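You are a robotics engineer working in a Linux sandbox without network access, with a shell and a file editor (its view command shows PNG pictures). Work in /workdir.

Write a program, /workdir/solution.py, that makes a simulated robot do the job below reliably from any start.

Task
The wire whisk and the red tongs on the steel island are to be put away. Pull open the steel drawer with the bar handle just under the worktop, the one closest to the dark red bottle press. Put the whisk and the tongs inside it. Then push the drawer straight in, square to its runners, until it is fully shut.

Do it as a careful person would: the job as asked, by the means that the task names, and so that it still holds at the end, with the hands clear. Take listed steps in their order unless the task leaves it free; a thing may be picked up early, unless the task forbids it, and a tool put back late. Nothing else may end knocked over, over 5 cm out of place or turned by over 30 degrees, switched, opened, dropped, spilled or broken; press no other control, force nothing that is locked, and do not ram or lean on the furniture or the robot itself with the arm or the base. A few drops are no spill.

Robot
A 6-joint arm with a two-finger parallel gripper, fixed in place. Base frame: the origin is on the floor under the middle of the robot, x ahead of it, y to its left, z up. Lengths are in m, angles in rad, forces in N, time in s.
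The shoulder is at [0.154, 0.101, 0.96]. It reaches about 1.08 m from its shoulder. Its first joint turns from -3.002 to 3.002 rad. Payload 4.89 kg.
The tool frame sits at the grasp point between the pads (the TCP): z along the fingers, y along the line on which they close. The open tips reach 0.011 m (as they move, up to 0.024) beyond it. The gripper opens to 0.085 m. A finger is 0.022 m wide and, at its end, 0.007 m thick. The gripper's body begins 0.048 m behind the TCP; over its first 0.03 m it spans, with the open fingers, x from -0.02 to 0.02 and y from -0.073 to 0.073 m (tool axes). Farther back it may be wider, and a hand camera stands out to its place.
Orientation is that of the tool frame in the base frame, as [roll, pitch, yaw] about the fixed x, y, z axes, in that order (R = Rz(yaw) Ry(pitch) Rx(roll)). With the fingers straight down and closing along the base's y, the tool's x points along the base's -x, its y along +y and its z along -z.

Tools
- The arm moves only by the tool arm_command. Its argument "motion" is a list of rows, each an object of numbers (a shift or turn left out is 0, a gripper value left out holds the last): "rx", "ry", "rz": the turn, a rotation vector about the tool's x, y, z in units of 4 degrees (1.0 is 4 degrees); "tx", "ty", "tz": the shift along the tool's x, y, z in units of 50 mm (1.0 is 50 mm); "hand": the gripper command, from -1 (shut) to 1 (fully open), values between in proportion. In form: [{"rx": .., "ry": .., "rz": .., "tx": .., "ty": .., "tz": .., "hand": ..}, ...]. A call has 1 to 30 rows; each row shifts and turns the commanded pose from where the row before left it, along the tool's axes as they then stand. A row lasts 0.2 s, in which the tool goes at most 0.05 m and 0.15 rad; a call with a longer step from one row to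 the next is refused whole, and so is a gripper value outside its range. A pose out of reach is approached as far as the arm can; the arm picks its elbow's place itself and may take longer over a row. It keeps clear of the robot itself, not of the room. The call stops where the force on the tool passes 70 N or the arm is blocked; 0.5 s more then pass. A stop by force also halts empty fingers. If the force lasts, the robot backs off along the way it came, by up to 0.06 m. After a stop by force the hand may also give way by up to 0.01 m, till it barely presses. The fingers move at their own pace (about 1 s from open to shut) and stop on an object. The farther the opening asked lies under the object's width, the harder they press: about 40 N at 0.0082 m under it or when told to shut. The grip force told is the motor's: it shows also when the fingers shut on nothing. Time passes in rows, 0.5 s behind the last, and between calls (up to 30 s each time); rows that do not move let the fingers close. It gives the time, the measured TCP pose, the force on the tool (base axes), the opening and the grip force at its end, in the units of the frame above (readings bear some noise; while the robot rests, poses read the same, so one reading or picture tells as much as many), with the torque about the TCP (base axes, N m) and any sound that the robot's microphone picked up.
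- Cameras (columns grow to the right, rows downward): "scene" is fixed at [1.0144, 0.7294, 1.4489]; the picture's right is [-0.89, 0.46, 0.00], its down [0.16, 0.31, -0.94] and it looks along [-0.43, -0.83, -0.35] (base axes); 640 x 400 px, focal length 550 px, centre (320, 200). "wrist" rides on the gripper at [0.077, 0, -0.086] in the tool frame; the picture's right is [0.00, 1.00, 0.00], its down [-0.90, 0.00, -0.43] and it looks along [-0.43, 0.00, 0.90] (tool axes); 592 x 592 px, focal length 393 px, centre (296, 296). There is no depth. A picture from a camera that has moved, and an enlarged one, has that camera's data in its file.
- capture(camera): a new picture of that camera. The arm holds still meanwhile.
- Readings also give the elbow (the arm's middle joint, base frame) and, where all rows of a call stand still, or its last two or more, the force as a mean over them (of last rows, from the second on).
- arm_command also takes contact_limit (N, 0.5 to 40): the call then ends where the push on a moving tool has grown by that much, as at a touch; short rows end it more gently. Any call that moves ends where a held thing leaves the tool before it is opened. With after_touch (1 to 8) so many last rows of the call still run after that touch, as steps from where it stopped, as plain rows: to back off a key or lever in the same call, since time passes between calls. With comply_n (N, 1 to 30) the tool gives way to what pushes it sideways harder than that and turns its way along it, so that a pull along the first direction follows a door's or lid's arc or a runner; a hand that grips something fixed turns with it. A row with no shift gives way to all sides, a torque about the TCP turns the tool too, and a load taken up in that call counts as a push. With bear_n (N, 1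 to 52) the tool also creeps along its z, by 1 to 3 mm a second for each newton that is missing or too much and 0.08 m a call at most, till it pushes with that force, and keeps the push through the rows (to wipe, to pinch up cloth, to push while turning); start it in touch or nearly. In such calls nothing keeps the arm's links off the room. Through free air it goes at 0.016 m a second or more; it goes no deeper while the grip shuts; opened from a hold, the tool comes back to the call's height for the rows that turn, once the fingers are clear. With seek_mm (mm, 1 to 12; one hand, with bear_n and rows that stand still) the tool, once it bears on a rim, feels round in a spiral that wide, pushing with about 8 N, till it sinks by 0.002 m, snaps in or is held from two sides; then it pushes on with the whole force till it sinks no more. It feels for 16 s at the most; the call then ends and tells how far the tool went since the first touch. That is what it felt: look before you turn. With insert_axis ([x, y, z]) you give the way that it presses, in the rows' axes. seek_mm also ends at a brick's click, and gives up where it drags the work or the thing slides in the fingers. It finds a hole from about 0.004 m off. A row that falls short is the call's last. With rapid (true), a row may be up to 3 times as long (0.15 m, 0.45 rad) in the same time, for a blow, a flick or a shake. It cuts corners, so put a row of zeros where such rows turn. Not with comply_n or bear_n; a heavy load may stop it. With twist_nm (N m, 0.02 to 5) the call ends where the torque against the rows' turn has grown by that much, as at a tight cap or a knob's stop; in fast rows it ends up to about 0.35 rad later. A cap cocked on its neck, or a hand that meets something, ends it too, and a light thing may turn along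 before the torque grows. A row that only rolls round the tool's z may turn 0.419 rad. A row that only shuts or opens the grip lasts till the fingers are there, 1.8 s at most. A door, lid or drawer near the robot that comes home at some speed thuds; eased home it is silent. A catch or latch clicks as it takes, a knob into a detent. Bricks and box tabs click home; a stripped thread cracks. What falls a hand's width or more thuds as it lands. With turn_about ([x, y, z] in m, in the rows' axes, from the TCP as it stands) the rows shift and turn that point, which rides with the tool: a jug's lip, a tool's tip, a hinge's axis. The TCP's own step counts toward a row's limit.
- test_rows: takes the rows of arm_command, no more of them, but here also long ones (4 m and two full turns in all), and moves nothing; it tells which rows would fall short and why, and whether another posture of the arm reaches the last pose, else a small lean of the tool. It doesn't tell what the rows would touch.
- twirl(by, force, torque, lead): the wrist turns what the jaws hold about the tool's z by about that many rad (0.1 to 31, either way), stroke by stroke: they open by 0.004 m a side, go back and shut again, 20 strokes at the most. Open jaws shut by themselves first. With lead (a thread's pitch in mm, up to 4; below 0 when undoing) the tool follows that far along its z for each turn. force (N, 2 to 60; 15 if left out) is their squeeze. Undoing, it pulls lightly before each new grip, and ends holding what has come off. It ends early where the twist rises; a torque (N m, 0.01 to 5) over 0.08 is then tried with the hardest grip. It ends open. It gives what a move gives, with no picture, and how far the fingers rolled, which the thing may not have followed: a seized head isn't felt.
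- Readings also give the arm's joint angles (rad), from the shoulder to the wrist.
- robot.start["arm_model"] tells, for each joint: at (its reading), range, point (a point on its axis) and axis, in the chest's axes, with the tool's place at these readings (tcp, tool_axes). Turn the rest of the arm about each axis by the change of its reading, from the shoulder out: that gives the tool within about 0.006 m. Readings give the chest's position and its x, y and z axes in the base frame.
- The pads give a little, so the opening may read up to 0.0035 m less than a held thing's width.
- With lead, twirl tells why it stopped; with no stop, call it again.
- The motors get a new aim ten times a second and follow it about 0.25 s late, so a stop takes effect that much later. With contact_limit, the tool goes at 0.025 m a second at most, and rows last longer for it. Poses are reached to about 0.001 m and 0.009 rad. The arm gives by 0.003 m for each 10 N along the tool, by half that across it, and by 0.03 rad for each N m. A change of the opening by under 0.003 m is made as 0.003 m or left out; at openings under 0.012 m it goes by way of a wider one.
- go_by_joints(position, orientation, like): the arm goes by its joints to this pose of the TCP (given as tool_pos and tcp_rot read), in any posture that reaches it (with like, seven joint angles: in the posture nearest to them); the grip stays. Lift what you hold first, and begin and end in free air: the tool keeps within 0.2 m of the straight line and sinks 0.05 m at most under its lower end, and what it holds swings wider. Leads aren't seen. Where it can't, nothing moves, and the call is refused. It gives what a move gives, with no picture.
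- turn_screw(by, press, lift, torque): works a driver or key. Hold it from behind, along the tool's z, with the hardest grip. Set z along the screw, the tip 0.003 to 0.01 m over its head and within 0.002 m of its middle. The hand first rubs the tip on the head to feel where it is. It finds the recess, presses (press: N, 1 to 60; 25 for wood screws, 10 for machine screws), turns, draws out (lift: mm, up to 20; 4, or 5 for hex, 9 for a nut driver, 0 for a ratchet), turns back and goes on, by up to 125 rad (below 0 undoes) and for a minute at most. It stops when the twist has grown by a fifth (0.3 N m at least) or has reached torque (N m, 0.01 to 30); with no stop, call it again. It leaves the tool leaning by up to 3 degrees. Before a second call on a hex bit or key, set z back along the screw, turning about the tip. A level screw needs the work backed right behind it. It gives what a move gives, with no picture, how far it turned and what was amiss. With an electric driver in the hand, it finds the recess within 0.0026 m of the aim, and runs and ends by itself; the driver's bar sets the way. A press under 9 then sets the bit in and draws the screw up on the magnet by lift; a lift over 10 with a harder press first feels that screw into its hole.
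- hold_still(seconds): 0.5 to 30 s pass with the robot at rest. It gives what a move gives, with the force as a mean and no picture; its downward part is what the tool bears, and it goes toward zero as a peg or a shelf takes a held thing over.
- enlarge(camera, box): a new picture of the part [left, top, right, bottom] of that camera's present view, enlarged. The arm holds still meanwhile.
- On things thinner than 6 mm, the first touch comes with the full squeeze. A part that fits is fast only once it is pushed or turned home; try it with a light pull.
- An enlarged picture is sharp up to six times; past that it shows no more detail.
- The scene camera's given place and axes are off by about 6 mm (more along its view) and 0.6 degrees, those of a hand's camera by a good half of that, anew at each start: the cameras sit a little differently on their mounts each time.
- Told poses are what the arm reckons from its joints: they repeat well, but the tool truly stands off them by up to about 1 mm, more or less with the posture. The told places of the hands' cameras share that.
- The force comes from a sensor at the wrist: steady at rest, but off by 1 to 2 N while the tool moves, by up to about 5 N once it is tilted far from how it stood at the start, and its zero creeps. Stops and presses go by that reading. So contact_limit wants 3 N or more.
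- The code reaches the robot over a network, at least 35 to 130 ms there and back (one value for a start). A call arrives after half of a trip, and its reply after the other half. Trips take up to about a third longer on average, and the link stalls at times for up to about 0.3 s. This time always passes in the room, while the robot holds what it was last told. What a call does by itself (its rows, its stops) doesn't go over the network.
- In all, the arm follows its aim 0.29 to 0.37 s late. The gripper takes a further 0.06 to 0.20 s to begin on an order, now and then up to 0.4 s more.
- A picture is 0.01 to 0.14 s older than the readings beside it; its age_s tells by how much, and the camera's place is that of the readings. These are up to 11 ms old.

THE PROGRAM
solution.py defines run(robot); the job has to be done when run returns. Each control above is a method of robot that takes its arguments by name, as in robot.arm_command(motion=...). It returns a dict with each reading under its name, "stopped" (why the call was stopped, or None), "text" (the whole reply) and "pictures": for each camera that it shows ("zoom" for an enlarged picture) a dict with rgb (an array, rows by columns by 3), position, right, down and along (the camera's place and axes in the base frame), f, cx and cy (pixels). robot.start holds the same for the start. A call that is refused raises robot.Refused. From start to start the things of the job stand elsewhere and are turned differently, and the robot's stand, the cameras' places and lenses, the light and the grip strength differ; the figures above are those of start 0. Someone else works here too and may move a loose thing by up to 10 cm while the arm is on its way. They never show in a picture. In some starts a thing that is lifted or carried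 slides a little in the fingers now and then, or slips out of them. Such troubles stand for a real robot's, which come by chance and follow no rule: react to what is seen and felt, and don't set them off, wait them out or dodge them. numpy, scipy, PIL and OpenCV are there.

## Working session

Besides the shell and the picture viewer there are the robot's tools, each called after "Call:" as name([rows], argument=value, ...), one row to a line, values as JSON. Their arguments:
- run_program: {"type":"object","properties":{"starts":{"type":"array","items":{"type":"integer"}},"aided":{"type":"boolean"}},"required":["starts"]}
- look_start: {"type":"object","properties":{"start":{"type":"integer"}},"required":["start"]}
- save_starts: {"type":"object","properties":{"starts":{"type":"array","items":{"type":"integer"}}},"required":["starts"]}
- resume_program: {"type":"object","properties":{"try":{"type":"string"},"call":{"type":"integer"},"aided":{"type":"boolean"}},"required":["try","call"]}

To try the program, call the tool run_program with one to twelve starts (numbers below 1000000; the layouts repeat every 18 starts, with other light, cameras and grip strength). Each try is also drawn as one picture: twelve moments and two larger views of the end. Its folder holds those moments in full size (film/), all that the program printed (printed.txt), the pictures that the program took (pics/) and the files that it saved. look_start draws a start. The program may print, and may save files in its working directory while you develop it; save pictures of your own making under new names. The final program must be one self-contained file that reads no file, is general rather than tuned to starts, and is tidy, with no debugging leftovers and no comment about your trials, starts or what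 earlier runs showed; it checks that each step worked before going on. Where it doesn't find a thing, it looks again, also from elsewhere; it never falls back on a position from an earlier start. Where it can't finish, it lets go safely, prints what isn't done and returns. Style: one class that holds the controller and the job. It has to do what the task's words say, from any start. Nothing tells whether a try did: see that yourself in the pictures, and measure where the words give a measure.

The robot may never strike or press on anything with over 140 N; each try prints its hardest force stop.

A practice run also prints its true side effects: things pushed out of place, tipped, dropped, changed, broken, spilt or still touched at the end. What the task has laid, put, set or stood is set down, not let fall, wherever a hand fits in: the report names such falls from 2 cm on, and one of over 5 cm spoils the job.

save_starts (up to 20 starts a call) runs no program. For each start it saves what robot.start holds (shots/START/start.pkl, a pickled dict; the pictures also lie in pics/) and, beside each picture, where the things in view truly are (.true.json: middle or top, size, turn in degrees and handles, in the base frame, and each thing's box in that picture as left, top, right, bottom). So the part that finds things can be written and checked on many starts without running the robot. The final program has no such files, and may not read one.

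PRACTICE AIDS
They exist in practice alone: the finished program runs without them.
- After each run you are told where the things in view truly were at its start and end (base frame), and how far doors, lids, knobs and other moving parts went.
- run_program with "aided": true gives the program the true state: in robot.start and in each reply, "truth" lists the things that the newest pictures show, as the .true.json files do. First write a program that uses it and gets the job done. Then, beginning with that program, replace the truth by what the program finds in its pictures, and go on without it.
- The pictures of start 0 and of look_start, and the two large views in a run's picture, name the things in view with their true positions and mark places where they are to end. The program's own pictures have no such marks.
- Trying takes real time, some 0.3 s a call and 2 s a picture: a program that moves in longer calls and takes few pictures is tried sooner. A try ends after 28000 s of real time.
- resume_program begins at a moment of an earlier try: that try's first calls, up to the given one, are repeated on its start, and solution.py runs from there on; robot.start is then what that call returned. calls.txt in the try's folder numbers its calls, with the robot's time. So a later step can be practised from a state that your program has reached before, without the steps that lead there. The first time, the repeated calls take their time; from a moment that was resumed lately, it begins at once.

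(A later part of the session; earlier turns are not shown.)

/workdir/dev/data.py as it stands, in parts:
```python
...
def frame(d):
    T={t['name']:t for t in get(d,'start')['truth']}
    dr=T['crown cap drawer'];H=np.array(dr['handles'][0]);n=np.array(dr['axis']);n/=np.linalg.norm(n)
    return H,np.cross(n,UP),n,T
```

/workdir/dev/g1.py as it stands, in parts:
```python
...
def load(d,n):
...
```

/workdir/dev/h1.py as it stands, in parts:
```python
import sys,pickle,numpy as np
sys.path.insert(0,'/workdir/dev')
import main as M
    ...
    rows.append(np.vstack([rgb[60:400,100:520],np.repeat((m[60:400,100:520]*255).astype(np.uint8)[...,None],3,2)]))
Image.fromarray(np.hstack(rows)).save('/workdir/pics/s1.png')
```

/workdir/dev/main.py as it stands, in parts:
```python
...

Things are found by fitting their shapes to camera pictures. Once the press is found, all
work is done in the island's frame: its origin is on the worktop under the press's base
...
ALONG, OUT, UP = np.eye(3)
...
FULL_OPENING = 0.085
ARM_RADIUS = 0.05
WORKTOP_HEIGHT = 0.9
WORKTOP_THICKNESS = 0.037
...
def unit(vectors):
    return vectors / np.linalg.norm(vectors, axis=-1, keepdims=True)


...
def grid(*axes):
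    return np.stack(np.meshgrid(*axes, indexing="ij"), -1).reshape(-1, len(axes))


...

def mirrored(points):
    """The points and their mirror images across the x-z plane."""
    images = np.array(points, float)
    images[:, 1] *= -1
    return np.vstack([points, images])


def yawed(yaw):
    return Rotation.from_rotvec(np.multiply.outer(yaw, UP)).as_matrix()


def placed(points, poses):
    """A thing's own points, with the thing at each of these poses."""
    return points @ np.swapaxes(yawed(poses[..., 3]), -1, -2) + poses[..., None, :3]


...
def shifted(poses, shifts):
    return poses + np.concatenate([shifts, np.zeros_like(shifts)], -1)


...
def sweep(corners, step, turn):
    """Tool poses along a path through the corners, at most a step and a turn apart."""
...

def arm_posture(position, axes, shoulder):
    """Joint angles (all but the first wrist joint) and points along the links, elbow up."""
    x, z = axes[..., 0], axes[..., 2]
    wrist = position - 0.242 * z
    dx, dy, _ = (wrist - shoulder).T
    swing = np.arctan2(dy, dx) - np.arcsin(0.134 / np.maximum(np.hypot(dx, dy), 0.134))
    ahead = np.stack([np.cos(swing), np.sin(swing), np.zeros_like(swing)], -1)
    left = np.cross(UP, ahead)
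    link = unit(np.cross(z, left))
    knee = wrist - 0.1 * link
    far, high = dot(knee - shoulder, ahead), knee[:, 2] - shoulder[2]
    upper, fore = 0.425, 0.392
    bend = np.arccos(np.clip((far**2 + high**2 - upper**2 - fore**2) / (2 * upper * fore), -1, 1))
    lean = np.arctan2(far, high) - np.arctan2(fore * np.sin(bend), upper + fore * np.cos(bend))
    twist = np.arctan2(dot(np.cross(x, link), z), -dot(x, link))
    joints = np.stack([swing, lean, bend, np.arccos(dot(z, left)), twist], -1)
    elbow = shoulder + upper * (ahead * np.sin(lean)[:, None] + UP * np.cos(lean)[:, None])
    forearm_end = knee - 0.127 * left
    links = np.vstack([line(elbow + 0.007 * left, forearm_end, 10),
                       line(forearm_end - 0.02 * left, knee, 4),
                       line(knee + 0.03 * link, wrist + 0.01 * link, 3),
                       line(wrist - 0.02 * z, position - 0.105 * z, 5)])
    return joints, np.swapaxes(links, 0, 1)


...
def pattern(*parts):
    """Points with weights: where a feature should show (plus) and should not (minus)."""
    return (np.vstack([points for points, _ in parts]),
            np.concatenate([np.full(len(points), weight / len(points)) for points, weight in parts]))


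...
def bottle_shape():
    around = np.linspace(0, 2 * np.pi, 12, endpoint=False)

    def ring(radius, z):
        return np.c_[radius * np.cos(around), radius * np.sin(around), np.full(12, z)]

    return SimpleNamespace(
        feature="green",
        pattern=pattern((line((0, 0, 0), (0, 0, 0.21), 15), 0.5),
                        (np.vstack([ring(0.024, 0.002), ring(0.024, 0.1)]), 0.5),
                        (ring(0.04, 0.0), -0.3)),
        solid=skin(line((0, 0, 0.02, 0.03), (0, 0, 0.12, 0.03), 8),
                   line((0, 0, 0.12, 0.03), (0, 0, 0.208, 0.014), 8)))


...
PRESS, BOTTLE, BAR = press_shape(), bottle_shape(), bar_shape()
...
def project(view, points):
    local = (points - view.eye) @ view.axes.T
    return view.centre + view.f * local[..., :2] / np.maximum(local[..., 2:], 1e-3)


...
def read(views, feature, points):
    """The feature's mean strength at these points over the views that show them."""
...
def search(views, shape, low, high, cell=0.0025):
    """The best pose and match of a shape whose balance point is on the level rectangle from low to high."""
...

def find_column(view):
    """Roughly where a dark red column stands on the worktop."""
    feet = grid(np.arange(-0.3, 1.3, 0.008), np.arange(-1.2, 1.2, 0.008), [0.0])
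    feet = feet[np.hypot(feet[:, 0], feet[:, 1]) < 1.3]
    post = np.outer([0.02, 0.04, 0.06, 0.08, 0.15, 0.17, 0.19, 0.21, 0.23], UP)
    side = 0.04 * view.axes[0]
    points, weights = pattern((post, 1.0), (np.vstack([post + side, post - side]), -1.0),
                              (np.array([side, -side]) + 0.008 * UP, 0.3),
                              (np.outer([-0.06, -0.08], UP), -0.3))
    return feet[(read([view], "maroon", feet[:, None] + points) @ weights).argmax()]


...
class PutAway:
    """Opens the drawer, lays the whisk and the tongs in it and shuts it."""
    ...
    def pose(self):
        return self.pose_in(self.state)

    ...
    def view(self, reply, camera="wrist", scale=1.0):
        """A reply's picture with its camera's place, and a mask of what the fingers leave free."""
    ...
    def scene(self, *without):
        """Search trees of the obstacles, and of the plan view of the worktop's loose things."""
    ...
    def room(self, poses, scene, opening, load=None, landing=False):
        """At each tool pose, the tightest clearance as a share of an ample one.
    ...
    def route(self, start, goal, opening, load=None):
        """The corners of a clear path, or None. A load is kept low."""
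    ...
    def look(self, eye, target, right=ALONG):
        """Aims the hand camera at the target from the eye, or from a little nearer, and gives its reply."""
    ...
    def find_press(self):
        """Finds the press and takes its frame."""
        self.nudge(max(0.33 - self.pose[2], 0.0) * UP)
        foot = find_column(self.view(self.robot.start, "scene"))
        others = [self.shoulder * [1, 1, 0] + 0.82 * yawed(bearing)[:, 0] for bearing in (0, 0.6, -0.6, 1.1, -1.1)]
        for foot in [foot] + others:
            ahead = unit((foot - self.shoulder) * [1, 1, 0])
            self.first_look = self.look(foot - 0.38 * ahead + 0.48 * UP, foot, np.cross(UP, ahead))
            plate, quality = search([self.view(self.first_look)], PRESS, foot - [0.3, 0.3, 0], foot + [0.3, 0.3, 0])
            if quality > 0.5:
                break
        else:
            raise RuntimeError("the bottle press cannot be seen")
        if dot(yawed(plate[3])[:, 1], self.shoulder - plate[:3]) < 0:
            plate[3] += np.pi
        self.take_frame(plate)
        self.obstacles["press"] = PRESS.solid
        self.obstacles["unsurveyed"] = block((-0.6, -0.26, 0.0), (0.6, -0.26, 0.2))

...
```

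View /workdir/pics/last.png

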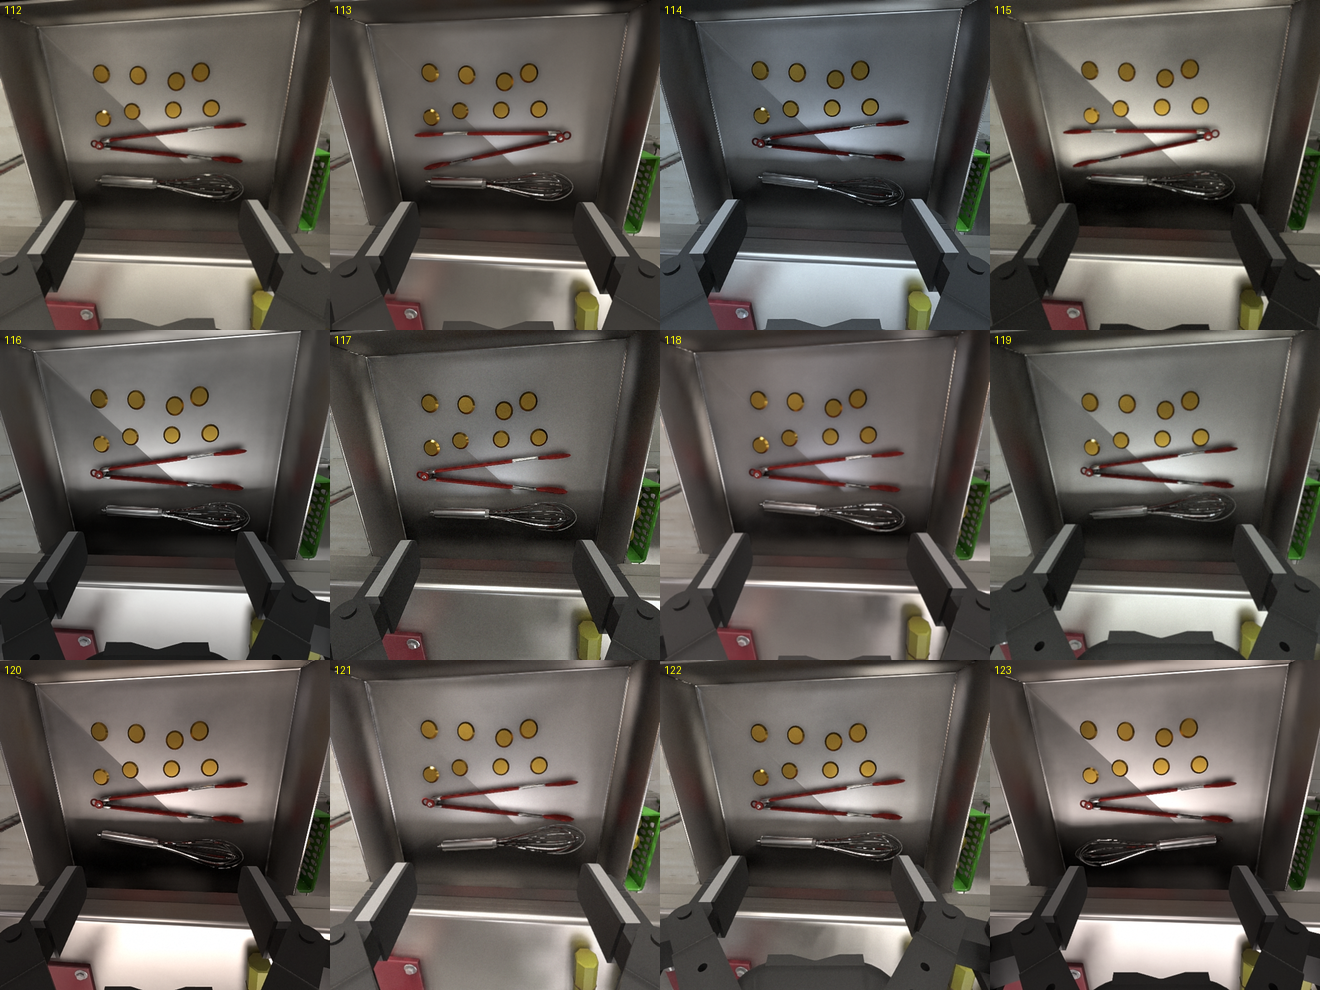

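View /workdir/runs/024_start112/film.png

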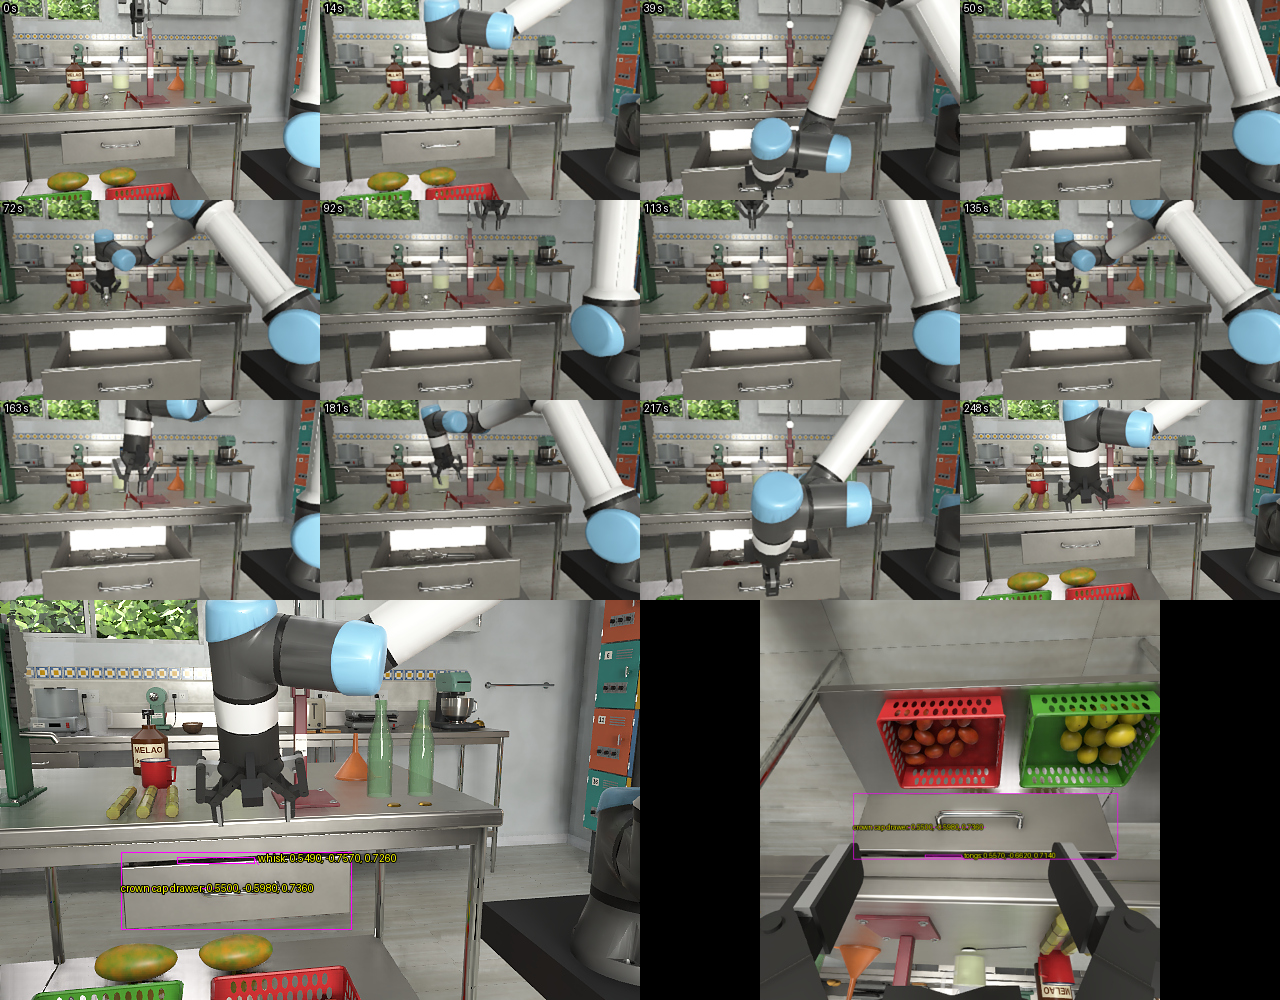

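Call:
run_program(starts=[124,125,126,127,128,129,130,131,132,133,134,135])

```text
start 124: the program ran to its end; ended at 187 s after 80 calls; force stops 0; side effects: none; picture: runs/025_start124/film.png
truly, at the start (base frame, m): crown cap drawer middle [0.777, -0.07, 0.736], slid to 0.0 (shut 0.0, open 0.32); whisk middle [0.823, -0.024, 0.927], turned 137.0 degrees; tongs middle [0.757, -0.127, 0.915], turned 135.0 degrees; glass juice bottle middle [0.566, -0.325, 1.01], turned -135.0 degrees; glass juice bottle middle [0.495, -0.396, 1.01], turned -135.0 degrees; capper lever middle [0.739, -0.244, 1.298], turned to 100.0 degrees (shut 100.0, open -4.0); crown cap middle [0.488, -0.247, 0.902], turned 135.0 degrees; crown cap middle [0.438, -0.297, 0.902], turned 135.0 degrees; funnel middle [0.742, -0.53, 0.962], turned -135.0 degrees
truly, at the end (base frame, m): crown cap drawer middle [0.777, -0.07, 0.736], slid to 0.0 (shut 0.0, open 0.32); tongs middle [0.831, -0.107, 0.714], turned 46.0 degrees
truly, parts that move: crown cap drawer slides from 0 (shut) to 320 (open) mm: 0 at the start, 0 to 320 on the way, 0 at the end; capper lever turns from 100 (shut) to -4 (open) degrees: 100 at the start, 100 to 100 on the way, 100 at the end
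Done: the whisk and the tongs are in the drawer, and it is shut.

start 125: the program ran to its end; ended at 210 s after 91 calls; force stops 0; side effects: none; picture: runs/025_start125/film.png
truly, at the start (base frame, m): crown cap drawer middle [0.812, -0.105, 0.736], slid to 0.0 (shut 0.0, open 0.32); whisk middle [0.832, -0.083, 0.927], turned 133.0 degrees; tongs middle [0.792, -0.162, 0.915], turned 135.0 degrees
truly, at the end (base frame, m): crown cap drawer middle [0.812, -0.105, 0.736], slid to 0.0 (shut 0.0, open 0.32); tongs middle [0.876, -0.184, 0.714], turned -129.0 degrees
truly, parts that move: crown cap drawer slides from 0 (shut) to 320 (open) mm: 0 at the start, 0 to 320 on the way, 0 at the end; capper lever turns from 100 (shut) to -4 (open) degrees: 100 at the start, 100 to 100 on the way, 100 at the end
Trouble: the fingers met something on their way down to the tongs.
Done: the whisk and the tongs are in the drawer, and it is shut.

start 126: the program ran to its end; ended at 186 s after 80 calls; force stops 0; side effects: none; picture: runs/025_start126/film.png
truly, at the start (base frame, m): crown cap drawer middle [0.55, -0.648, 0.736], slid to 0.0 (shut 0.0, open 0.32); whisk middle [0.6, -0.65, 0.927], turned 90.0 degrees; tongs middle [0.523, -0.604, 0.912], turned -92.0 degrees; glass juice bottle middle [0.12, -0.68, 1.01], turned -180.0 degrees; glass juice bottle middle [0.22, -0.68, 1.01], turned -180.0 degrees; crown cap middle [0.15, -0.57, 0.902], turned 90.0 degrees; crown cap middle [0.22, -0.57, 0.902], turned 90.0 degrees; capper lever middle [0.4, -0.745, 1.298], turned to 100.0 degrees (shut 100.0, open -4.0)
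truly, at the end (base frame, m): crown cap drawer middle [0.55, -0.648, 0.736], slid to 0.0 (shut 0.0, open 0.32); tongs middle [0.555, -0.711, 0.714], turned 1.0 degrees
truly, parts that move: crown cap drawer slides from 0 (shut) to 320 (open) mm: 0 at the start, 0 to 320 on the way, 0 at the end; capper lever turns from 100 (shut) to -4 (open) degrees: 100 at the start, 100 to 100 on the way, 100 at the end
Done: the whisk and the tongs are in the drawer, and it is shut.

start 127: the program ran to its end; ended at 185 s after 80 calls; force stops 0; side effects: none; picture: runs/025_start127/film.png
truly, at the start (base frame, m): crown cap drawer middle [0.777, -0.07, 0.736], slid to 0.0 (shut 0.0, open 0.32); whisk middle [0.793, -0.027, 0.927], turned -38.0 degrees; tongs middle [0.757, -0.127, 0.915], turned 135.0 degrees; capper lever middle [0.739, -0.244, 1.298], turned to 100.0 degrees (shut 100.0, open -4.0)
truly, at the end (base frame, m): crown cap drawer middle [0.777, -0.07, 0.736], slid to -0.0 (shut 0.0, open 0.32); whisk middle [0.9, -0.191, 0.726], turned 39.0 degrees; tongs middle [0.827, -0.112, 0.714], turned 44.0 degrees
truly, parts that move: crown cap drawer slides from 0 (shut) to 320 (open) mm: 0 at the start, 0 to 320 on the way, -0 at the end; capper lever turns from 100 (shut) to -4 (open) degrees: 100 at the start, 100 to 100 on the way, 100 at the end
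Done: the whisk and the tongs are in the drawer, and it is shut.

start 128: the program ran to its end; ended at 49 s after 12 calls; force stops 0; side effects: none; picture: runs/025_start128/film.png
truly, at the start (base frame, m): crown cap drawer middle [0.55, -0.648, 0.736], slid to 0.0 (shut 0.0, open 0.32); whisk middle [0.59, -0.652, 0.927], turned 81.0 degrees; tongs middle [0.496, -0.675, 0.915], turned 90.0 degrees
truly, at the end (base frame, m): crown cap drawer middle [0.55, -0.648, 0.736], slid to 0.0 (shut 0.0, open 0.32); whisk middle [0.59, -0.652, 0.927], turned 81.0 degrees; tongs middle [0.496, -0.675, 0.915], turned 90.0 degrees
truly, parts that move: crown cap drawer slides from 0 (shut) to 320 (open) mm: 0 at the start, 0 to 0 on the way, 0 at the end
Trouble: the arm found no way to where it had to go.
Trouble: the arm found no way to where it had to go.
Trouble: the arm found no way to where it had to go.
Trouble: the arm found no way to where it had to go.
Trouble: the arm found no way to where it had to go.
Trouble: the arm found no way to where it had to go.
Trouble: the arm found no way to where it had to go.
Trouble: the arm found no way to where it had to go.
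Trouble: the arm found no way to where it had to go.
Trouble: the arm found no way to where it had to go.
Trouble: the arm found no way to where it had to go.
Trouble: the arm found no way to where it had to go.
Not done: open the drawer, put the whisk in the drawer, put the tongs in the drawer, shut the drawer.

start 129: the program ran to its end; ended at 185 s after 80 calls; force stops 0; side effects: none; picture: runs/025_start129/film.png
truly, at the start (base frame, m): crown cap drawer middle [0.812, -0.105, 0.736], slid to 0.0 (shut 0.0, open 0.32); whisk middle [0.825, -0.057, 0.927], turned 143.0 degrees; tongs middle [0.792, -0.162, 0.915], turned 135.0 degrees
truly, at the end (base frame, m): crown cap drawer middle [0.812, -0.105, 0.736], slid to 0.0 (shut 0.0, open 0.32); tongs middle [0.867, -0.145, 0.714], turned 45.0 degrees
truly, parts that move: crown cap drawer slides from 0 (shut) to 320 (open) mm: 0 at the start, 0 to 320 on the way, 0 at the end; capper lever turns from 100 (shut) to -4 (open) degrees: 100 at the start, 100 to 100 on the way, 100 at the end
Done: the whisk and the tongs are in the drawer, and it is shut.

start 130: the program ran to its end; ended at 234 s after 104 calls; force stops 0; side effects: none; picture: runs/025_start130/film.png
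truly, at the start (base frame, m): crown cap drawer middle [0.55, -0.598, 0.736], slid to 0.0 (shut 0.0, open 0.32); whisk middle [0.6, -0.6, 0.927], turned 90.0 degrees; tongs middle [0.484, -0.564, 0.915], turned 90.0 degrees
truly, at the end (base frame, m): crown cap drawer middle [0.55, -0.598, 0.736], slid to -0.0 (shut 0.0, open 0.32); tongs middle [0.564, -0.668, 0.714], turned 2.0 degrees
truly, parts that move: crown cap drawer slides from 0 (shut) to 320 (open) mm: 0 at the start, 0 to 320 on the way, -0 at the end; capper lever turns from 100 (shut) to -4 (open) degrees: 100 at the start, 100 to 100 on the way, 100 at the end
Trouble: the tongs did not go down into the drawer.
Done: the whisk and the tongs are in the drawer, and it is shut.

start 131: the program ran to its end; ended at 193 s after 80 calls; force stops 0; side effects: none; picture: runs/025_start131/film.png
truly, at the start (base frame, m): crown cap drawer middle [0.812, -0.105, 0.736], slid to 0.0 (shut 0.0, open 0.32); whisk middle [0.851, -0.076, 0.927], turned 127.0 degrees; tongs middle [0.792, -0.162, 0.915], turned 135.0 degrees
truly, at the end (base frame, m): crown cap drawer middle [0.812, -0.105, 0.736], slid to 0.0 (shut 0.0, open 0.32); tongs middle [0.865, -0.144, 0.714], turned 45.0 degrees
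truly, parts that move: crown cap drawer slides from 0 (shut) to 320 (open) mm: 0 at the start, 0 to 320 on the way, 0 at the end; capper lever turns from 100 (shut) to -4 (open) degrees: 100 at the start, 100 to 100 on the way, 100 at the end
Done: the whisk and the tongs are in the drawer, and it is shut.

start 132: the program ran to its end; ended at 193 s after 80 calls; force stops 0; side effects: none; picture: runs/025_start132/film.png
truly, at the start (base frame, m): crown cap drawer middle [0.55, -0.598, 0.736], slid to 0.0 (shut 0.0, open 0.32); whisk middle [0.605, -0.576, 0.927], turned -90.0 degrees; tongs middle [0.496, -0.625, 0.915], turned 90.0 degrees; glass juice bottle middle [0.22, -0.63, 1.01], turned -180.0 degrees; glass juice bottle middle [0.12, -0.63, 1.01], turned -180.0 degrees; capper lever middle [0.4, -0.695, 1.298], turned to 100.0 degrees (shut 100.0, open -4.0); crown cap middle [0.22, -0.52, 0.902], turned 90.0 degrees; crown cap middle [0.15, -0.52, 0.902], turned 90.0 degrees
truly, at the end (base frame, m): crown cap drawer middle [0.55, -0.598, 0.736], slid to 0.0 (shut 0.0, open 0.32); whisk middle [0.55, -0.763, 0.726], turned -7.0 degrees; tongs middle [0.559, -0.664, 0.714], turned -1.0 degrees
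truly, parts that move: crown cap drawer slides from 0 (shut) to 320 (open) mm: 0 at the start, 0 to 320 on the way, 0 at the end; capper lever turns from 100 (shut) to -4 (open) degrees: 100 at the start, 100 to 100 on the way, 100 at the end
Done: the whisk and the tongs are in the drawer, and it is shut.

start 133: the program ran to its end; ended at 187 s after 80 calls; force stops 0; side effects: none; picture: runs/025_start133/film.png
truly, at the start (base frame, m): crown cap drawer middle [0.741, -0.105, 0.736], slid to 0.0 (shut 0.0, open 0.32); whisk middle [0.778, -0.071, 0.927], turned 135.0 degrees; tongs middle [0.582, -0.155, 0.917], turned -139.0 degrees; glass juice bottle middle [0.46, -0.431, 1.01], turned -135.0 degrees; glass juice bottle middle [0.53, -0.361, 1.01], turned -135.0 degrees; crown cap middle [0.403, -0.332, 0.902], turned 135.0 degrees; crown cap middle [0.453, -0.283, 0.902], turned 135.0 degrees; capper lever middle [0.704, -0.28, 1.298], turned to 100.0 degrees (shut 100.0, open -4.0)
truly, at the end (base frame, m): crown cap drawer middle [0.741, -0.105, 0.736], slid to 0.0 (shut 0.0, open 0.32); tongs middle [0.789, -0.186, 0.714], turned -128.0 degrees
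truly, parts that move: crown cap drawer slides from 0 (shut) to 320 (open) mm: 0 at the start, 0 to 320 on the way, 0 at the end; capper lever turns from 100 (shut) to -4 (open) degrees: 100 at the start, 100 to 100 on the way, 100 at the end
Done: the whisk and the tongs are in the drawer, and it is shut.

start 134: the program ran to its end; ended at 210 s after 91 calls; force stops 0; side effects: none; picture: runs/025_start134/film.png
truly, at the start (base frame, m): crown cap drawer middle [0.741, -0.105, 0.736], slid to 0.0 (shut 0.0, open 0.32); whisk middle [0.762, -0.069, 0.927], turned 137.0 degrees; tongs middle [0.722, -0.162, 0.915], turned 135.0 degrees
truly, at the end (base frame, m): crown cap drawer middle [0.741, -0.105, 0.736], slid to 0.0 (shut 0.0, open 0.32); tongs middle [0.797, -0.143, 0.714], turned 46.0 degrees
truly, parts that move: crown cap drawer slides from 0 (shut) to 320 (open) mm: 0 at the start, 0 to 320 on the way, 0 at the end; capper lever turns from 100 (shut) to -4 (open) degrees: 100 at the start, 100 to 100 on the way, 100 at the end
Trouble: the fingers met something on their way down to the tongs.
Done: the whisk and the tongs are in the drawer, and it is shut.

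start 135: the program ran to its end; ended at 237 s after 95 calls; force stops 0; side effects: none; picture: runs/025_start135/film.png
truly, at the start (base frame, m): crown cap drawer middle [0.777, 0.001, 0.736], slid to 0.0 (shut 0.0, open 0.32); whisk middle [0.813, 0.035, 0.927], turned 135.0 degrees; tongs middle [0.742, -0.182, 0.917], turned 45.0 degrees
truly, at the end (base frame, m): crown cap drawer middle [0.777, 0.001, 0.736], slid to 0.0 (shut 0.0, open 0.32); whisk middle [0.887, -0.088, 0.724], turned 50.0 degrees; tongs middle [0.827, -0.08, 0.714], turned -128.0 degrees
truly, parts that move: crown cap drawer slides from 0 (shut) to 320 (open) mm: 0 at the start, 0 to 320 on the way, 0 at the end; capper lever turns from 100 (shut) to -4 (open) degrees: 100 at the start, 100 to 100 on the way, 100 at the end
Trouble: the whisk slipped from the fingers.
Done: the whisk and the tongs are in the drawer, and it is shut.
```

Call:
save_starts(starts=[128])

```text
shots/128: start.pkl, pics/000_scene.true.json, pics/000_wrist.true.json
```

```bash
cd /workdir && cat runs/025_start128/calls.txt | tr '\n' ';'; ls runs/025_start128/pics; cat > dev/h5.py <<'EOF'
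import sys,pickle,numpy as np
sys.path.insert(0,'/workdir/dev')
from main import *
np.set_printoptions(precision=3,suppress=True)
st=pickle.load(open('/workdir/shots/%s/start.pkl'%sys.argv[1],'rb'))
me=PutAway(SimpleNamespace(start=st))
v=me.view(st,'scene'); foot=find_column(v); print('foot',foot,project(v,foot),'pose',me.pose,'shoulder',me.shoulder)
from PIL import Image,ImageDraw
im=np.vstack([st['pictures']['scene']['rgb'],np.repeat((v.maps['maroon']*255).astype(np.uint8)[...,None],3,2)])
im=Image.fromarray(im); d=ImageDraw.Draw(im); x,y=project(v,foot); d.ellipse([x-5,y-5,x+5,y+5],outline=(0,255,0)); im.save('/workdir/pics/s1.png')
EOF
python3 dev/h5.py 128
```

```text
1 1.3 s arm_command;2 5.8 s arm_command;3 10.2 s arm_command;4 14.6 s arm_command;5 18.9 s arm_command;6 23.1 s arm_command;7 27.2 s arm_command;8 31.5 s arm_command;9 35.8 s arm_command;10 40.0 s arm_command;11 44.2 s arm_command;12 48.8 s arm_command;000_scene.json
000_scene.png
000_wrist.json
000_wrist.png
foot [ 0.084 -1.176  0.   ] [224.983 122.008] pose [ 0.578 -0.185  0.234  3.141 -0.001  0.   ] shoulder [ 0.06 -0.    0.06]
```

View /workdir/pics/s1.png

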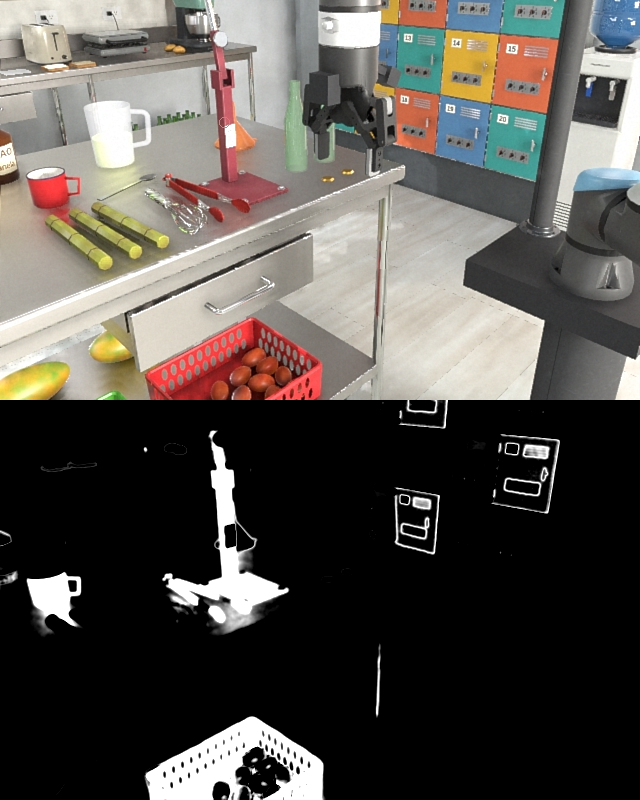

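Call:
save_starts(starts=[200,201,202,203,204,205,206,207,208,209,210,211,212,213,214,215,216,217,218,219])

```text
shots/200: start.pkl, pics/000_scene.true.json, pics/000_wrist.true.json
shots/201: start.pkl, pics/000_scene.true.json, pics/000_wrist.true.json
shots/202: start.pkl, pics/000_scene.true.json, pics/000_wrist.true.json
shots/203: start.pkl, pics/000_scene.true.json, pics/000_wrist.true.json
shots/204: start.pkl, pics/000_scene.true.json, pics/000_wrist.true.json
shots/205: start.pkl, pics/000_scene.true.json, pics/000_wrist.true.json
shots/206: start.pkl, pics/000_scene.true.json, pics/000_wrist.true.json
shots/207: start.pkl, pics/000_scene.true.json, pics/000_wrist.true.json
shots/208: start.pkl, pics/000_scene.true.json, pics/000_wrist.true.json
shots/209: start.pkl, pics/000_scene.true.json, pics/000_wrist.true.json
shots/210: start.pkl, pics/000_scene.true.json, pics/000_wrist.true.json
shots/211: start.pkl, pics/000_scene.true.json, pics/000_wrist.true.json
shots/212: start.pkl, pics/000_scene.true.json, pics/000_wrist.true.json
shots/213: start.pkl, pics/000_scene.true.json, pics/000_wrist.true.json
shots/214: start.pkl, pics/000_scene.true.json, pics/000_wrist.true.json
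shots/215: start.pkl, pics/000_scene.true.json, pics/000_wrist.true.json
shots/216: start.pkl, pics/000_scene.true.json, pics/000_wrist.true.json
shots/217: start.pkl, pics/000_scene.true.json, pics/000_wrist.true.json
shots/218: start.pkl, pics/000_scene.true.json, pics/000_wrist.true.json
shots/219: start.pkl, pics/000_scene.true.json, pics/000_wrist.true.json
```

Call:
save_starts(starts=[220,221,222,223,224,225,226,227,228,229,230,231,232,233,234,235,236,237,238,239])

```text
shots/220: start.pkl, pics/000_scene.true.json, pics/000_wrist.true.json
shots/221: start.pkl, pics/000_scene.true.json, pics/000_wrist.true.json
shots/222: start.pkl, pics/000_scene.true.json, pics/000_wrist.true.json
shots/223: start.pkl, pics/000_scene.true.json, pics/000_wrist.true.json
shots/224: start.pkl, pics/000_scene.true.json, pics/000_wrist.true.json
shots/225: start.pkl, pics/000_scene.true.json, pics/000_wrist.true.json
shots/226: start.pkl, pics/000_scene.true.json, pics/000_wrist.true.json
shots/227: start.pkl, pics/000_scene.true.json, pics/000_wrist.true.json
shots/228: start.pkl, pics/000_scene.true.json, pics/000_wrist.true.json
shots/229: start.pkl, pics/000_scene.true.json, pics/000_wrist.true.json
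shots/230: start.pkl, pics/000_scene.true.json, pics/000_wrist.true.json
shots/231: start.pkl, pics/000_scene.true.json, pics/000_wrist.true.json
shots/232: start.pkl, pics/000_scene.true.json, pics/000_wrist.true.json
shots/233: start.pkl, pics/000_scene.true.json, pics/000_wrist.true.json
shots/234: start.pkl, pics/000_scene.true.json, pics/000_wrist.true.json
shots/235: start.pkl, pics/000_scene.true.json, pics/000_wrist.true.json
shots/236: start.pkl, pics/000_scene.true.json, pics/000_wrist.true.json
shots/237: start.pkl, pics/000_scene.true.json, pics/000_wrist.true.json
shots/238: start.pkl, pics/000_scene.true.json, pics/000_wrist.true.json
shots/239: start.pkl, pics/000_scene.true.json, pics/000_wrist.true.json
```

Call:
save_starts(starts=[240,241,242,243,244,245,246,247,248,249,250,251,252,253,254,255,256,257,258,259])

```text
shots/240: start.pkl, pics/000_scene.true.json, pics/000_wrist.true.json
shots/241: start.pkl, pics/000_scene.true.json, pics/000_wrist.true.json
shots/242: start.pkl, pics/000_scene.true.json, pics/000_wrist.true.json
shots/243: start.pkl, pics/000_scene.true.json, pics/000_wrist.true.json
shots/244: start.pkl, pics/000_scene.true.json, pics/000_wrist.true.json
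shots/245: start.pkl, pics/000_scene.true.json, pics/000_wrist.true.json
shots/246: start.pkl, pics/000_scene.true.json, pics/000_wrist.true.json
shots/247: start.pkl, pics/000_scene.true.json, pics/000_wrist.true.json
shots/248: start.pkl, pics/000_scene.true.json, pics/000_wrist.true.json
shots/249: start.pkl, pics/000_scene.true.json, pics/000_wrist.true.json
shots/250: start.pkl, pics/000_scene.true.json, pics/000_wrist.true.json
shots/251: start.pkl, pics/000_scene.true.json, pics/000_wrist.true.json
shots/252: start.pkl, pics/000_scene.true.json, pics/000_wrist.true.json
shots/253: start.pkl, pics/000_scene.true.json, pics/000_wrist.true.json
shots/254: start.pkl, pics/000_scene.true.json, pics/000_wrist.true.json
shots/255: start.pkl, pics/000_scene.true.json, pics/000_wrist.true.json
shots/256: start.pkl, pics/000_scene.true.json, pics/000_wrist.true.json
shots/257: start.pkl, pics/000_scene.true.json, pics/000_wrist.true.json
shots/258: start.pkl, pics/000_scene.true.json, pics/000_wrist.true.json
shots/259: start.pkl, pics/000_scene.true.json, pics/000_wrist.true.json
```

```bash
cd /workdir && python3 -c "
import json
for t in json.load(open('shots/128/pics/000_scene.true.json')) if isinstance(json.load(open('shots/128/pics/000_scene.true.json')),list) else json.load(open('shots/128/pics/000_scene.true.json')).items():
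    print(str(t)[:200])
" | head -8; for s in 18 19 20 21 22 23 24 25 26 27 ; do tail -1 runs/019_start$s/log.txt; done;  for s in 28 29 30 31 32 33 34 35 ; do tail -1 runs/022_start$s/log.txt; done
```

```text
('time_s', 0.0)
('things', [{'name': 'crown cap drawer', 'centre': [0.55, -0.648, 0.736], 'handles': [[0.55, -0.47, 0.765]], 'moves': 'slides', 'axis': [0.0, 1.0, 0.0], 'now': 0.0, 'shut_open': [0.0, 0.32], 'box': [1
frame [ 0.4   -0.662  0.897  6.296]
frame [ 0.681 -0.189  0.902  0.793]
frame [ 0.403 -0.667  0.898  6.279]
frame [ 0.716 -0.223  0.902  0.788]
frame [ 0.399 -0.614  0.895  0.01 ]
frame [ 0.716 -0.223  0.902  0.793]
frame [ 0.401 -0.614  0.899  0.007]
frame [ 0.644 -0.223  0.901  0.793]
frame [ 0.644 -0.221  0.898  0.794]
frame [ 0.683 -0.117  0.897  0.778]
frame [ 0.647 -0.221  0.898  0.774]
frame [0.663 0.399 0.899 1.573]
frame [ 0.682 -0.186  0.901  0.797]
frame [ 0.72  -0.221  0.897  0.781]
frame [ 0.646 -0.22   0.899  0.791]
frame [0.614 0.347 0.901 1.577]
frame [ 0.68  -0.186  0.899  0.797]
frame [ 0.716 -0.221  0.9    0.796]
```

```bash
cd /workdir/dev && cat > h6.py <<'EOF'
import sys,pickle,glob,numpy as np
sys.path.insert(0,'/workdir/dev')
from main import *
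from multiprocessing import Pool
np.set_printoptions(precision=2,suppress=True)
FR={0:(.4,-.665,0),1:(.681,-.189,.785),2:(.4,-.665,0),3:(.716,-.223,.785),4:(.4,-.614,0),5:(.716,-.223,.785),6:(.4,-.614,0),7:(.645,-.222,.785),8:(.645,-.222,.785),9:(.683,-.117,.785),10:(.645,-.222,.785),11:(.663,.4,1.571),12:(.681,-.187,.785),13:(.718,-.222,.785),14:(.645,-.222,.785),15:(.614,.349,1.571),16:(.681,-.187,.785),17:(.716,-.222,.785)}
def truth(s):
    x,y,a=FR[s%18]; return np.array([x+0.05*np.sin(a),y-0.05*np.cos(a),0])
S=sorted(int(p.split('/')[-2]) for p in glob.glob('/workdir/shots/*/start.pkl'))
def variant(view,me,name):
    feet = grid(np.arange(-0.3, 1.3, 0.008), np.arange(-1.2, 1.2, 0.008), [0.0])
    feet = feet[np.hypot(feet[:, 0], feet[:, 1]) < 1.3]
    post = np.outer([0.02, 0.04, 0.06, 0.08, 0.15, 0.17, 0.19, 0.21, 0.23], UP)
    side = 0.04 * view.axes[0]
    ring = lambda r,z: yawed(np.arange(0,6.2,np.pi/4))[...,0]*r+z*UP
    if name=='old': parts=[(post, 1.0), (np.vstack([post + side, post - side]), -1.0),(np.array([side, -side]) + 0.008 * UP, 0.3),(np.outer([-0.06, -0.08], UP), -0.3)]
    else:
        wp,wo,wb=name
        parts=[(post, 1.0), (np.vstack([post[2:] + side, post[2:] - side]), -1.0),(ring(0.045,0.007), wp),(ring(0.17,0.0), -wo),(np.outer([-0.1, -0.12], UP), -wb)]
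    points,weights=pattern(*parts)
    return feet,read([view], "maroon", feet[:, None] + points) @ weights
V=eval(sys.argv[1])
def one(s):
    st=pickle.load(open('/workdir/shots/%d/start.pkl'%s,'rb')); me=PutAway(SimpleNamespace(start=st)); v=me.view(st,'scene'); out=[]
    for name in V:
        feet,sc=variant(v,me,name); d=np.linalg.norm(feet-truth(s),axis=1)
        out.append((d[sc.argmax()],sc[d<0.1].max(),sc[d>0.2].max(),np.linalg.norm((truth(s)-me.shoulder)[:2])))
    return out
if __name__=='__main__':
    cv2.setNumThreads(1)
    with Pool(2) as P: R=np.array(P.map(one,S))
    print(len(S),'dist',R[:,0,3].min(),R[:,0,3].max())
    for j,name in enumerate(V):
        r=R[:,j]; m=r[:,1]-r[:,2]; o=np.argsort(m)[:6]
        print(name,'err>0.15:',[(S[i],round(r[i,0],2)) for i in np.flatnonzero(r[:,0]>0.15)],'med err %.3f'%np.median(r[:,0]),'margins',[(S[i],round(m[i],2)) for i in o])
EOF
time python3 h6.py "['old',(0.6,0.3,0.2),(0.8,0.5,0.0)]" | sed 's/np.float64//g'
```

```text
99 dist 0.6713346243973587 0.7918604990779626
old err>0.15: [(11, (0.17)), (128, (0.56)), (223, (0.15)), (242, (0.17)), (250, (0.16))] med err 0.049 margins [(11, (-0.1)), (128, (-0.06)), (250, (-0.03)), (218, (-0.01)), (206, (0.01)), (242, (0.01))]
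(0.6, 0.3, 0.2) err>0.15: [] med err 0.040 margins [(241, (0.08)), (8, (0.15)), (245, (0.16)), (242, (0.17)), (251, (0.18)), (230, (0.19))]
(0.8, 0.5, 0.0) err>0.15: [] med err 0.036 margins [(241, (0.1)), (8, (0.14)), (245, (0.19)), (251, (0.22)), (242, (0.23)), (11, (0.23))]
real	0m41.047s
user	1m9.654s
sys	0m8.078s
```

```bash
cd /workdir/dev && sed -i 's/feet = feet\[np.hypot(feet\[:, 0\], feet\[:, 1\]) < 1.3\]/feet = feet[np.hypot(feet[:, 0]-0.06, feet[:, 1]) < 1.08]/' h6.py && python3 h6.py "[(0.8,0.5,0.0),(0.6,0.6,0.0),(0.8,0.8,0.0),(1.0,0.8,0.0)]" | sed 's/np.float64//g'; cd ..; python3 dev/h5.py 241
```

```text
99 dist 0.6713346243973587 0.7918604990779626
(0.8, 0.5, 0.0) err>0.15: [] med err 0.036 margins [(241, (0.1)), (8, (0.14)), (245, (0.19)), (251, (0.22)), (242, (0.23)), (259, (0.23))]
(0.6, 0.6, 0.0) err>0.15: [] med err 0.036 margins [(241, (-0.0)), (8, (0.04)), (259, (0.12)), (245, (0.17)), (226, (0.17)), (239, (0.18))]
(0.8, 0.8, 0.0) err>0.15: [] med err 0.036 margins [(241, (0.03)), (8, (0.06)), (259, (0.18)), (245, (0.2)), (239, (0.22)), (230, (0.23))]
(1.0, 0.8, 0.0) err>0.15: [] med err 0.036 margins [(241, (0.1)), (8, (0.13)), (245, (0.22)), (230, (0.27)), (259, (0.28)), (251, (0.29))]
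foot [ 0.644 -0.36   0.   ] [248.396 206.326] pose [ 0.346 -0.327  0.317  3.141  0.004  0.   ] shoulder [ 0.06 -0.    0.06]
```

View /workdir/pics/s1.png

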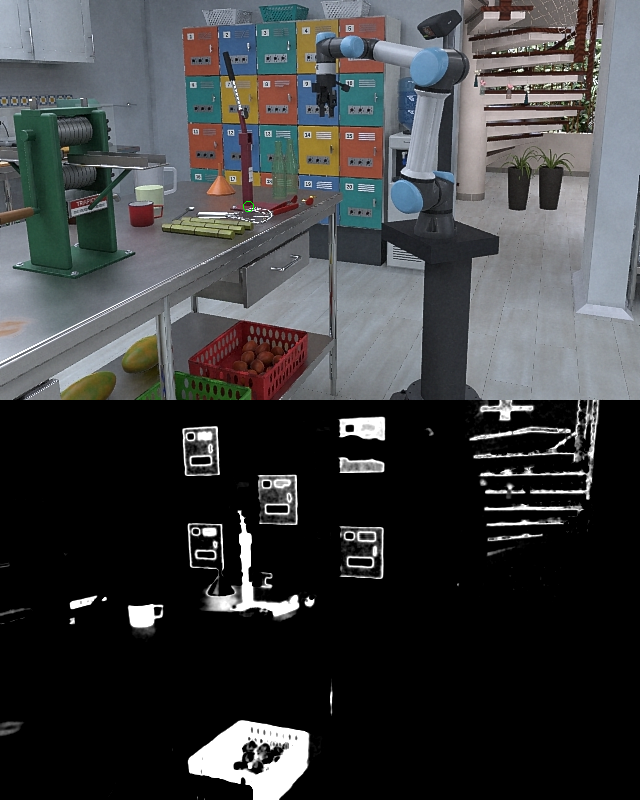

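```bash
cd /workdir && python3 - <<'EOF'
p='/workdir/dev/main.py'
s=open(p).read()
def rep(a,b):
    global s
    assert s.count(a)==1,(a,s.count(a))
    s=s.replace(a,b)
rep('''def find_column(view):
    """Roughly where a dark red column stands on the worktop."""
    feet = grid(np.arange(-0.3, 1.3, 0.008), np.arange(-1.2, 1.2, 0.008), [0.0])
    feet = feet[np.hypot(feet[:, 0], feet[:, 1]) < 1.3]
    post = np.outer([0.02, 0.04, 0.06, 0.08, 0.15, 0.17, 0.19, 0.21, 0.23], UP)
    side = 0.04 * view.axes[0]
    points, weights = pattern((post, 1.0), (np.vstack([post + side, post - side]), -1.0),
                              (np.array([side, -side]) + 0.008 * UP, 0.3),
                              (np.outer([-0.06, -0.08], UP), -0.3))
''','''def find_column(view, base):
    """Roughly where a dark red column on a plate stands on the worktop, within reach from the base."""
    feet = grid(np.arange(-0.3, REACH, 0.008), np.arange(-REACH, REACH, 0.008), [0.0])
    feet = base + feet[np.linalg.norm(feet, axis=1) < REACH]
    post = np.outer([0.02, 0.04, 0.06, 0.08, 0.15, 0.17, 0.19, 0.21, 0.23], UP)
    side = 0.04 * view.axes[0]
    points, weights = pattern((post, 1.0), (np.vstack([post[2:] + side, post[2:] - side]), -1.0),
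                              (ring(0.045, 0.007, 8), 0.8), (ring(0.17, 0.0, 8), -0.5))
''')
rep('''def mirrored(points):''','''def ring(radius, z, count=12):
    around = np.linspace(0, 2 * np.pi, count, endpoint=False)
    return np.c_[radius * np.cos(around), radius * np.sin(around), np.full(count, z)]


def mirrored(points):''')
rep('''    around = np.linspace(0, 2 * np.pi, 12, endpoint=False)

    def ring(radius, z):
        return np.c_[radius * np.cos(around), radius * np.sin(around), np.full(12, z)]

''','')
rep('''ARM_RADIUS = 0.05
''','''ARM_RADIUS, REACH = 0.05, 1.08
''')
rep('''        """Finds the press and takes its frame."""
        self.nudge(max(0.33 - self.pose[2], 0.0) * UP)
        foot = find_column(self.view(self.robot.start, "scene"))
        others = [self.shoulder * [1, 1, 0] + 0.82 * yawed(bearing)[:, 0] for bearing in (0, 0.6, -0.6, 1.1, -1.1)]
        for foot in [foot] + others:
            ahead = unit((foot - self.shoulder) * [1, 1, 0])
            self.first_look = self.look(foot - 0.38 * ahead + 0.48 * UP, foot, np.cross(UP, ahead))
            plate, quality = search([self.view(self.first_look)], PRESS, foot - [0.3, 0.3, 0], foot + [0.3, 0.3, 0])
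            if quality > 0.5:
                break
        else:
''','''        """Finds the press and takes its frame. If it is not where the scene camera suggests, looks all round."""
        self.nudge(max(0.33 - self.pose[2], 0.0) * UP)
        base, around = self.shoulder * [1, 1, 0], np.array([0.3, 0.3, 0.0])
        others = base + 0.76 * yawed(np.array([0.0, -0.55, -1.1, 0.55, 1.1]))[..., 0]
        for foot in [find_column(self.view(self.robot.start, "scene"), base), *others]:
            ahead, far = unit(foot - base), np.clip(np.linalg.norm(foot - base) - 0.38, 0.28, 0.42)
            with suppress(RuntimeError):
                self.first_look = self.look(base + far * ahead + 0.48 * UP, foot, np.cross(UP, ahead))
                plate, quality = search([self.view(self.first_look)], PRESS, foot - around, foot + around)
                if quality > 0.5:
                    break
        else:
''')
open(p,'w').write(s)
EOF
cat > dev/h7.py <<'EOF'
import sys; sys.argv=['',"[]"]
from h6 import *
import main
class Done(Exception): pass
def one(s):
    st=pickle.load(open('/workdir/shots/%d/start.pkl'%s,'rb')); me=PutAway(SimpleNamespace(start=st)); rooms=[]; feet=[]
    cur=[me.pose]
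    def nudge(sh): cur[0]=shifted(cur[0],sh)
    def go(goal):
        path=me.route(cur[0],goal,0.085)
        r=me.room(sweep(path,0.015,0.06),me.scene(),0.085).min() if path is not None else -9
        x,y,a=FR[s%18]; sc=cKDTree(placed(PRESS.solid,np.array([x,y,0,a])))
        c=me.room(sweep(path,0.015,0.06),SimpleNamespace(solid=sc),0.085).min() if path is not None else -9
        rooms.append((r,c)); cur[0]=goal
        raise RuntimeError
    me.nudge=nudge; me.go=go
    try: me.find_press()
    except RuntimeError: pass
    return np.linalg.norm(find_column(me.view(st,'scene'),me.shoulder*[1,1,0])-truth(s)),rooms
if __name__=='__main__':
    cv2.setNumThreads(1)
    with Pool(2) as P: R=P.map(one,S)
    print('err max',max(r[0] for r in R)); A=np.array([r[1] for r in R]); print('least room per viewpoint',A[...,0].min(0),'with true press',A[...,1].min(0))
EOF
cd dev && python3 h7.py; cd ..; python3 - <<'EOF'
from PIL import Image, ImageDraw
import glob
S=330
im=Image.new('RGB',(S*4,S*2))
for j,s in enumerate((125,134)):
    fs=sorted(glob.glob(f'runs/025_start{s}/pics/*wrist.png'))
    for i,f in enumerate([fs[13],fs[15],fs[16],fs[18]]):
        t=Image.open(f).convert('RGB').resize((S,S),Image.LANCZOS)
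        ImageDraw.Draw(t).text((4,4),f'{s} '+f[-13:-10],fill=(255,255,0)); im.paste(t,(S*i,S*j))
im.save('pics/s1.png')
EOF
```

```text
err max 0.1340016295027706
least room per viewpoint [-0.44 -0.09  0.73  0.51  0.51  0.54] with true press [-0.44 -0.09  0.73  0.73  0.73  0.73]
```

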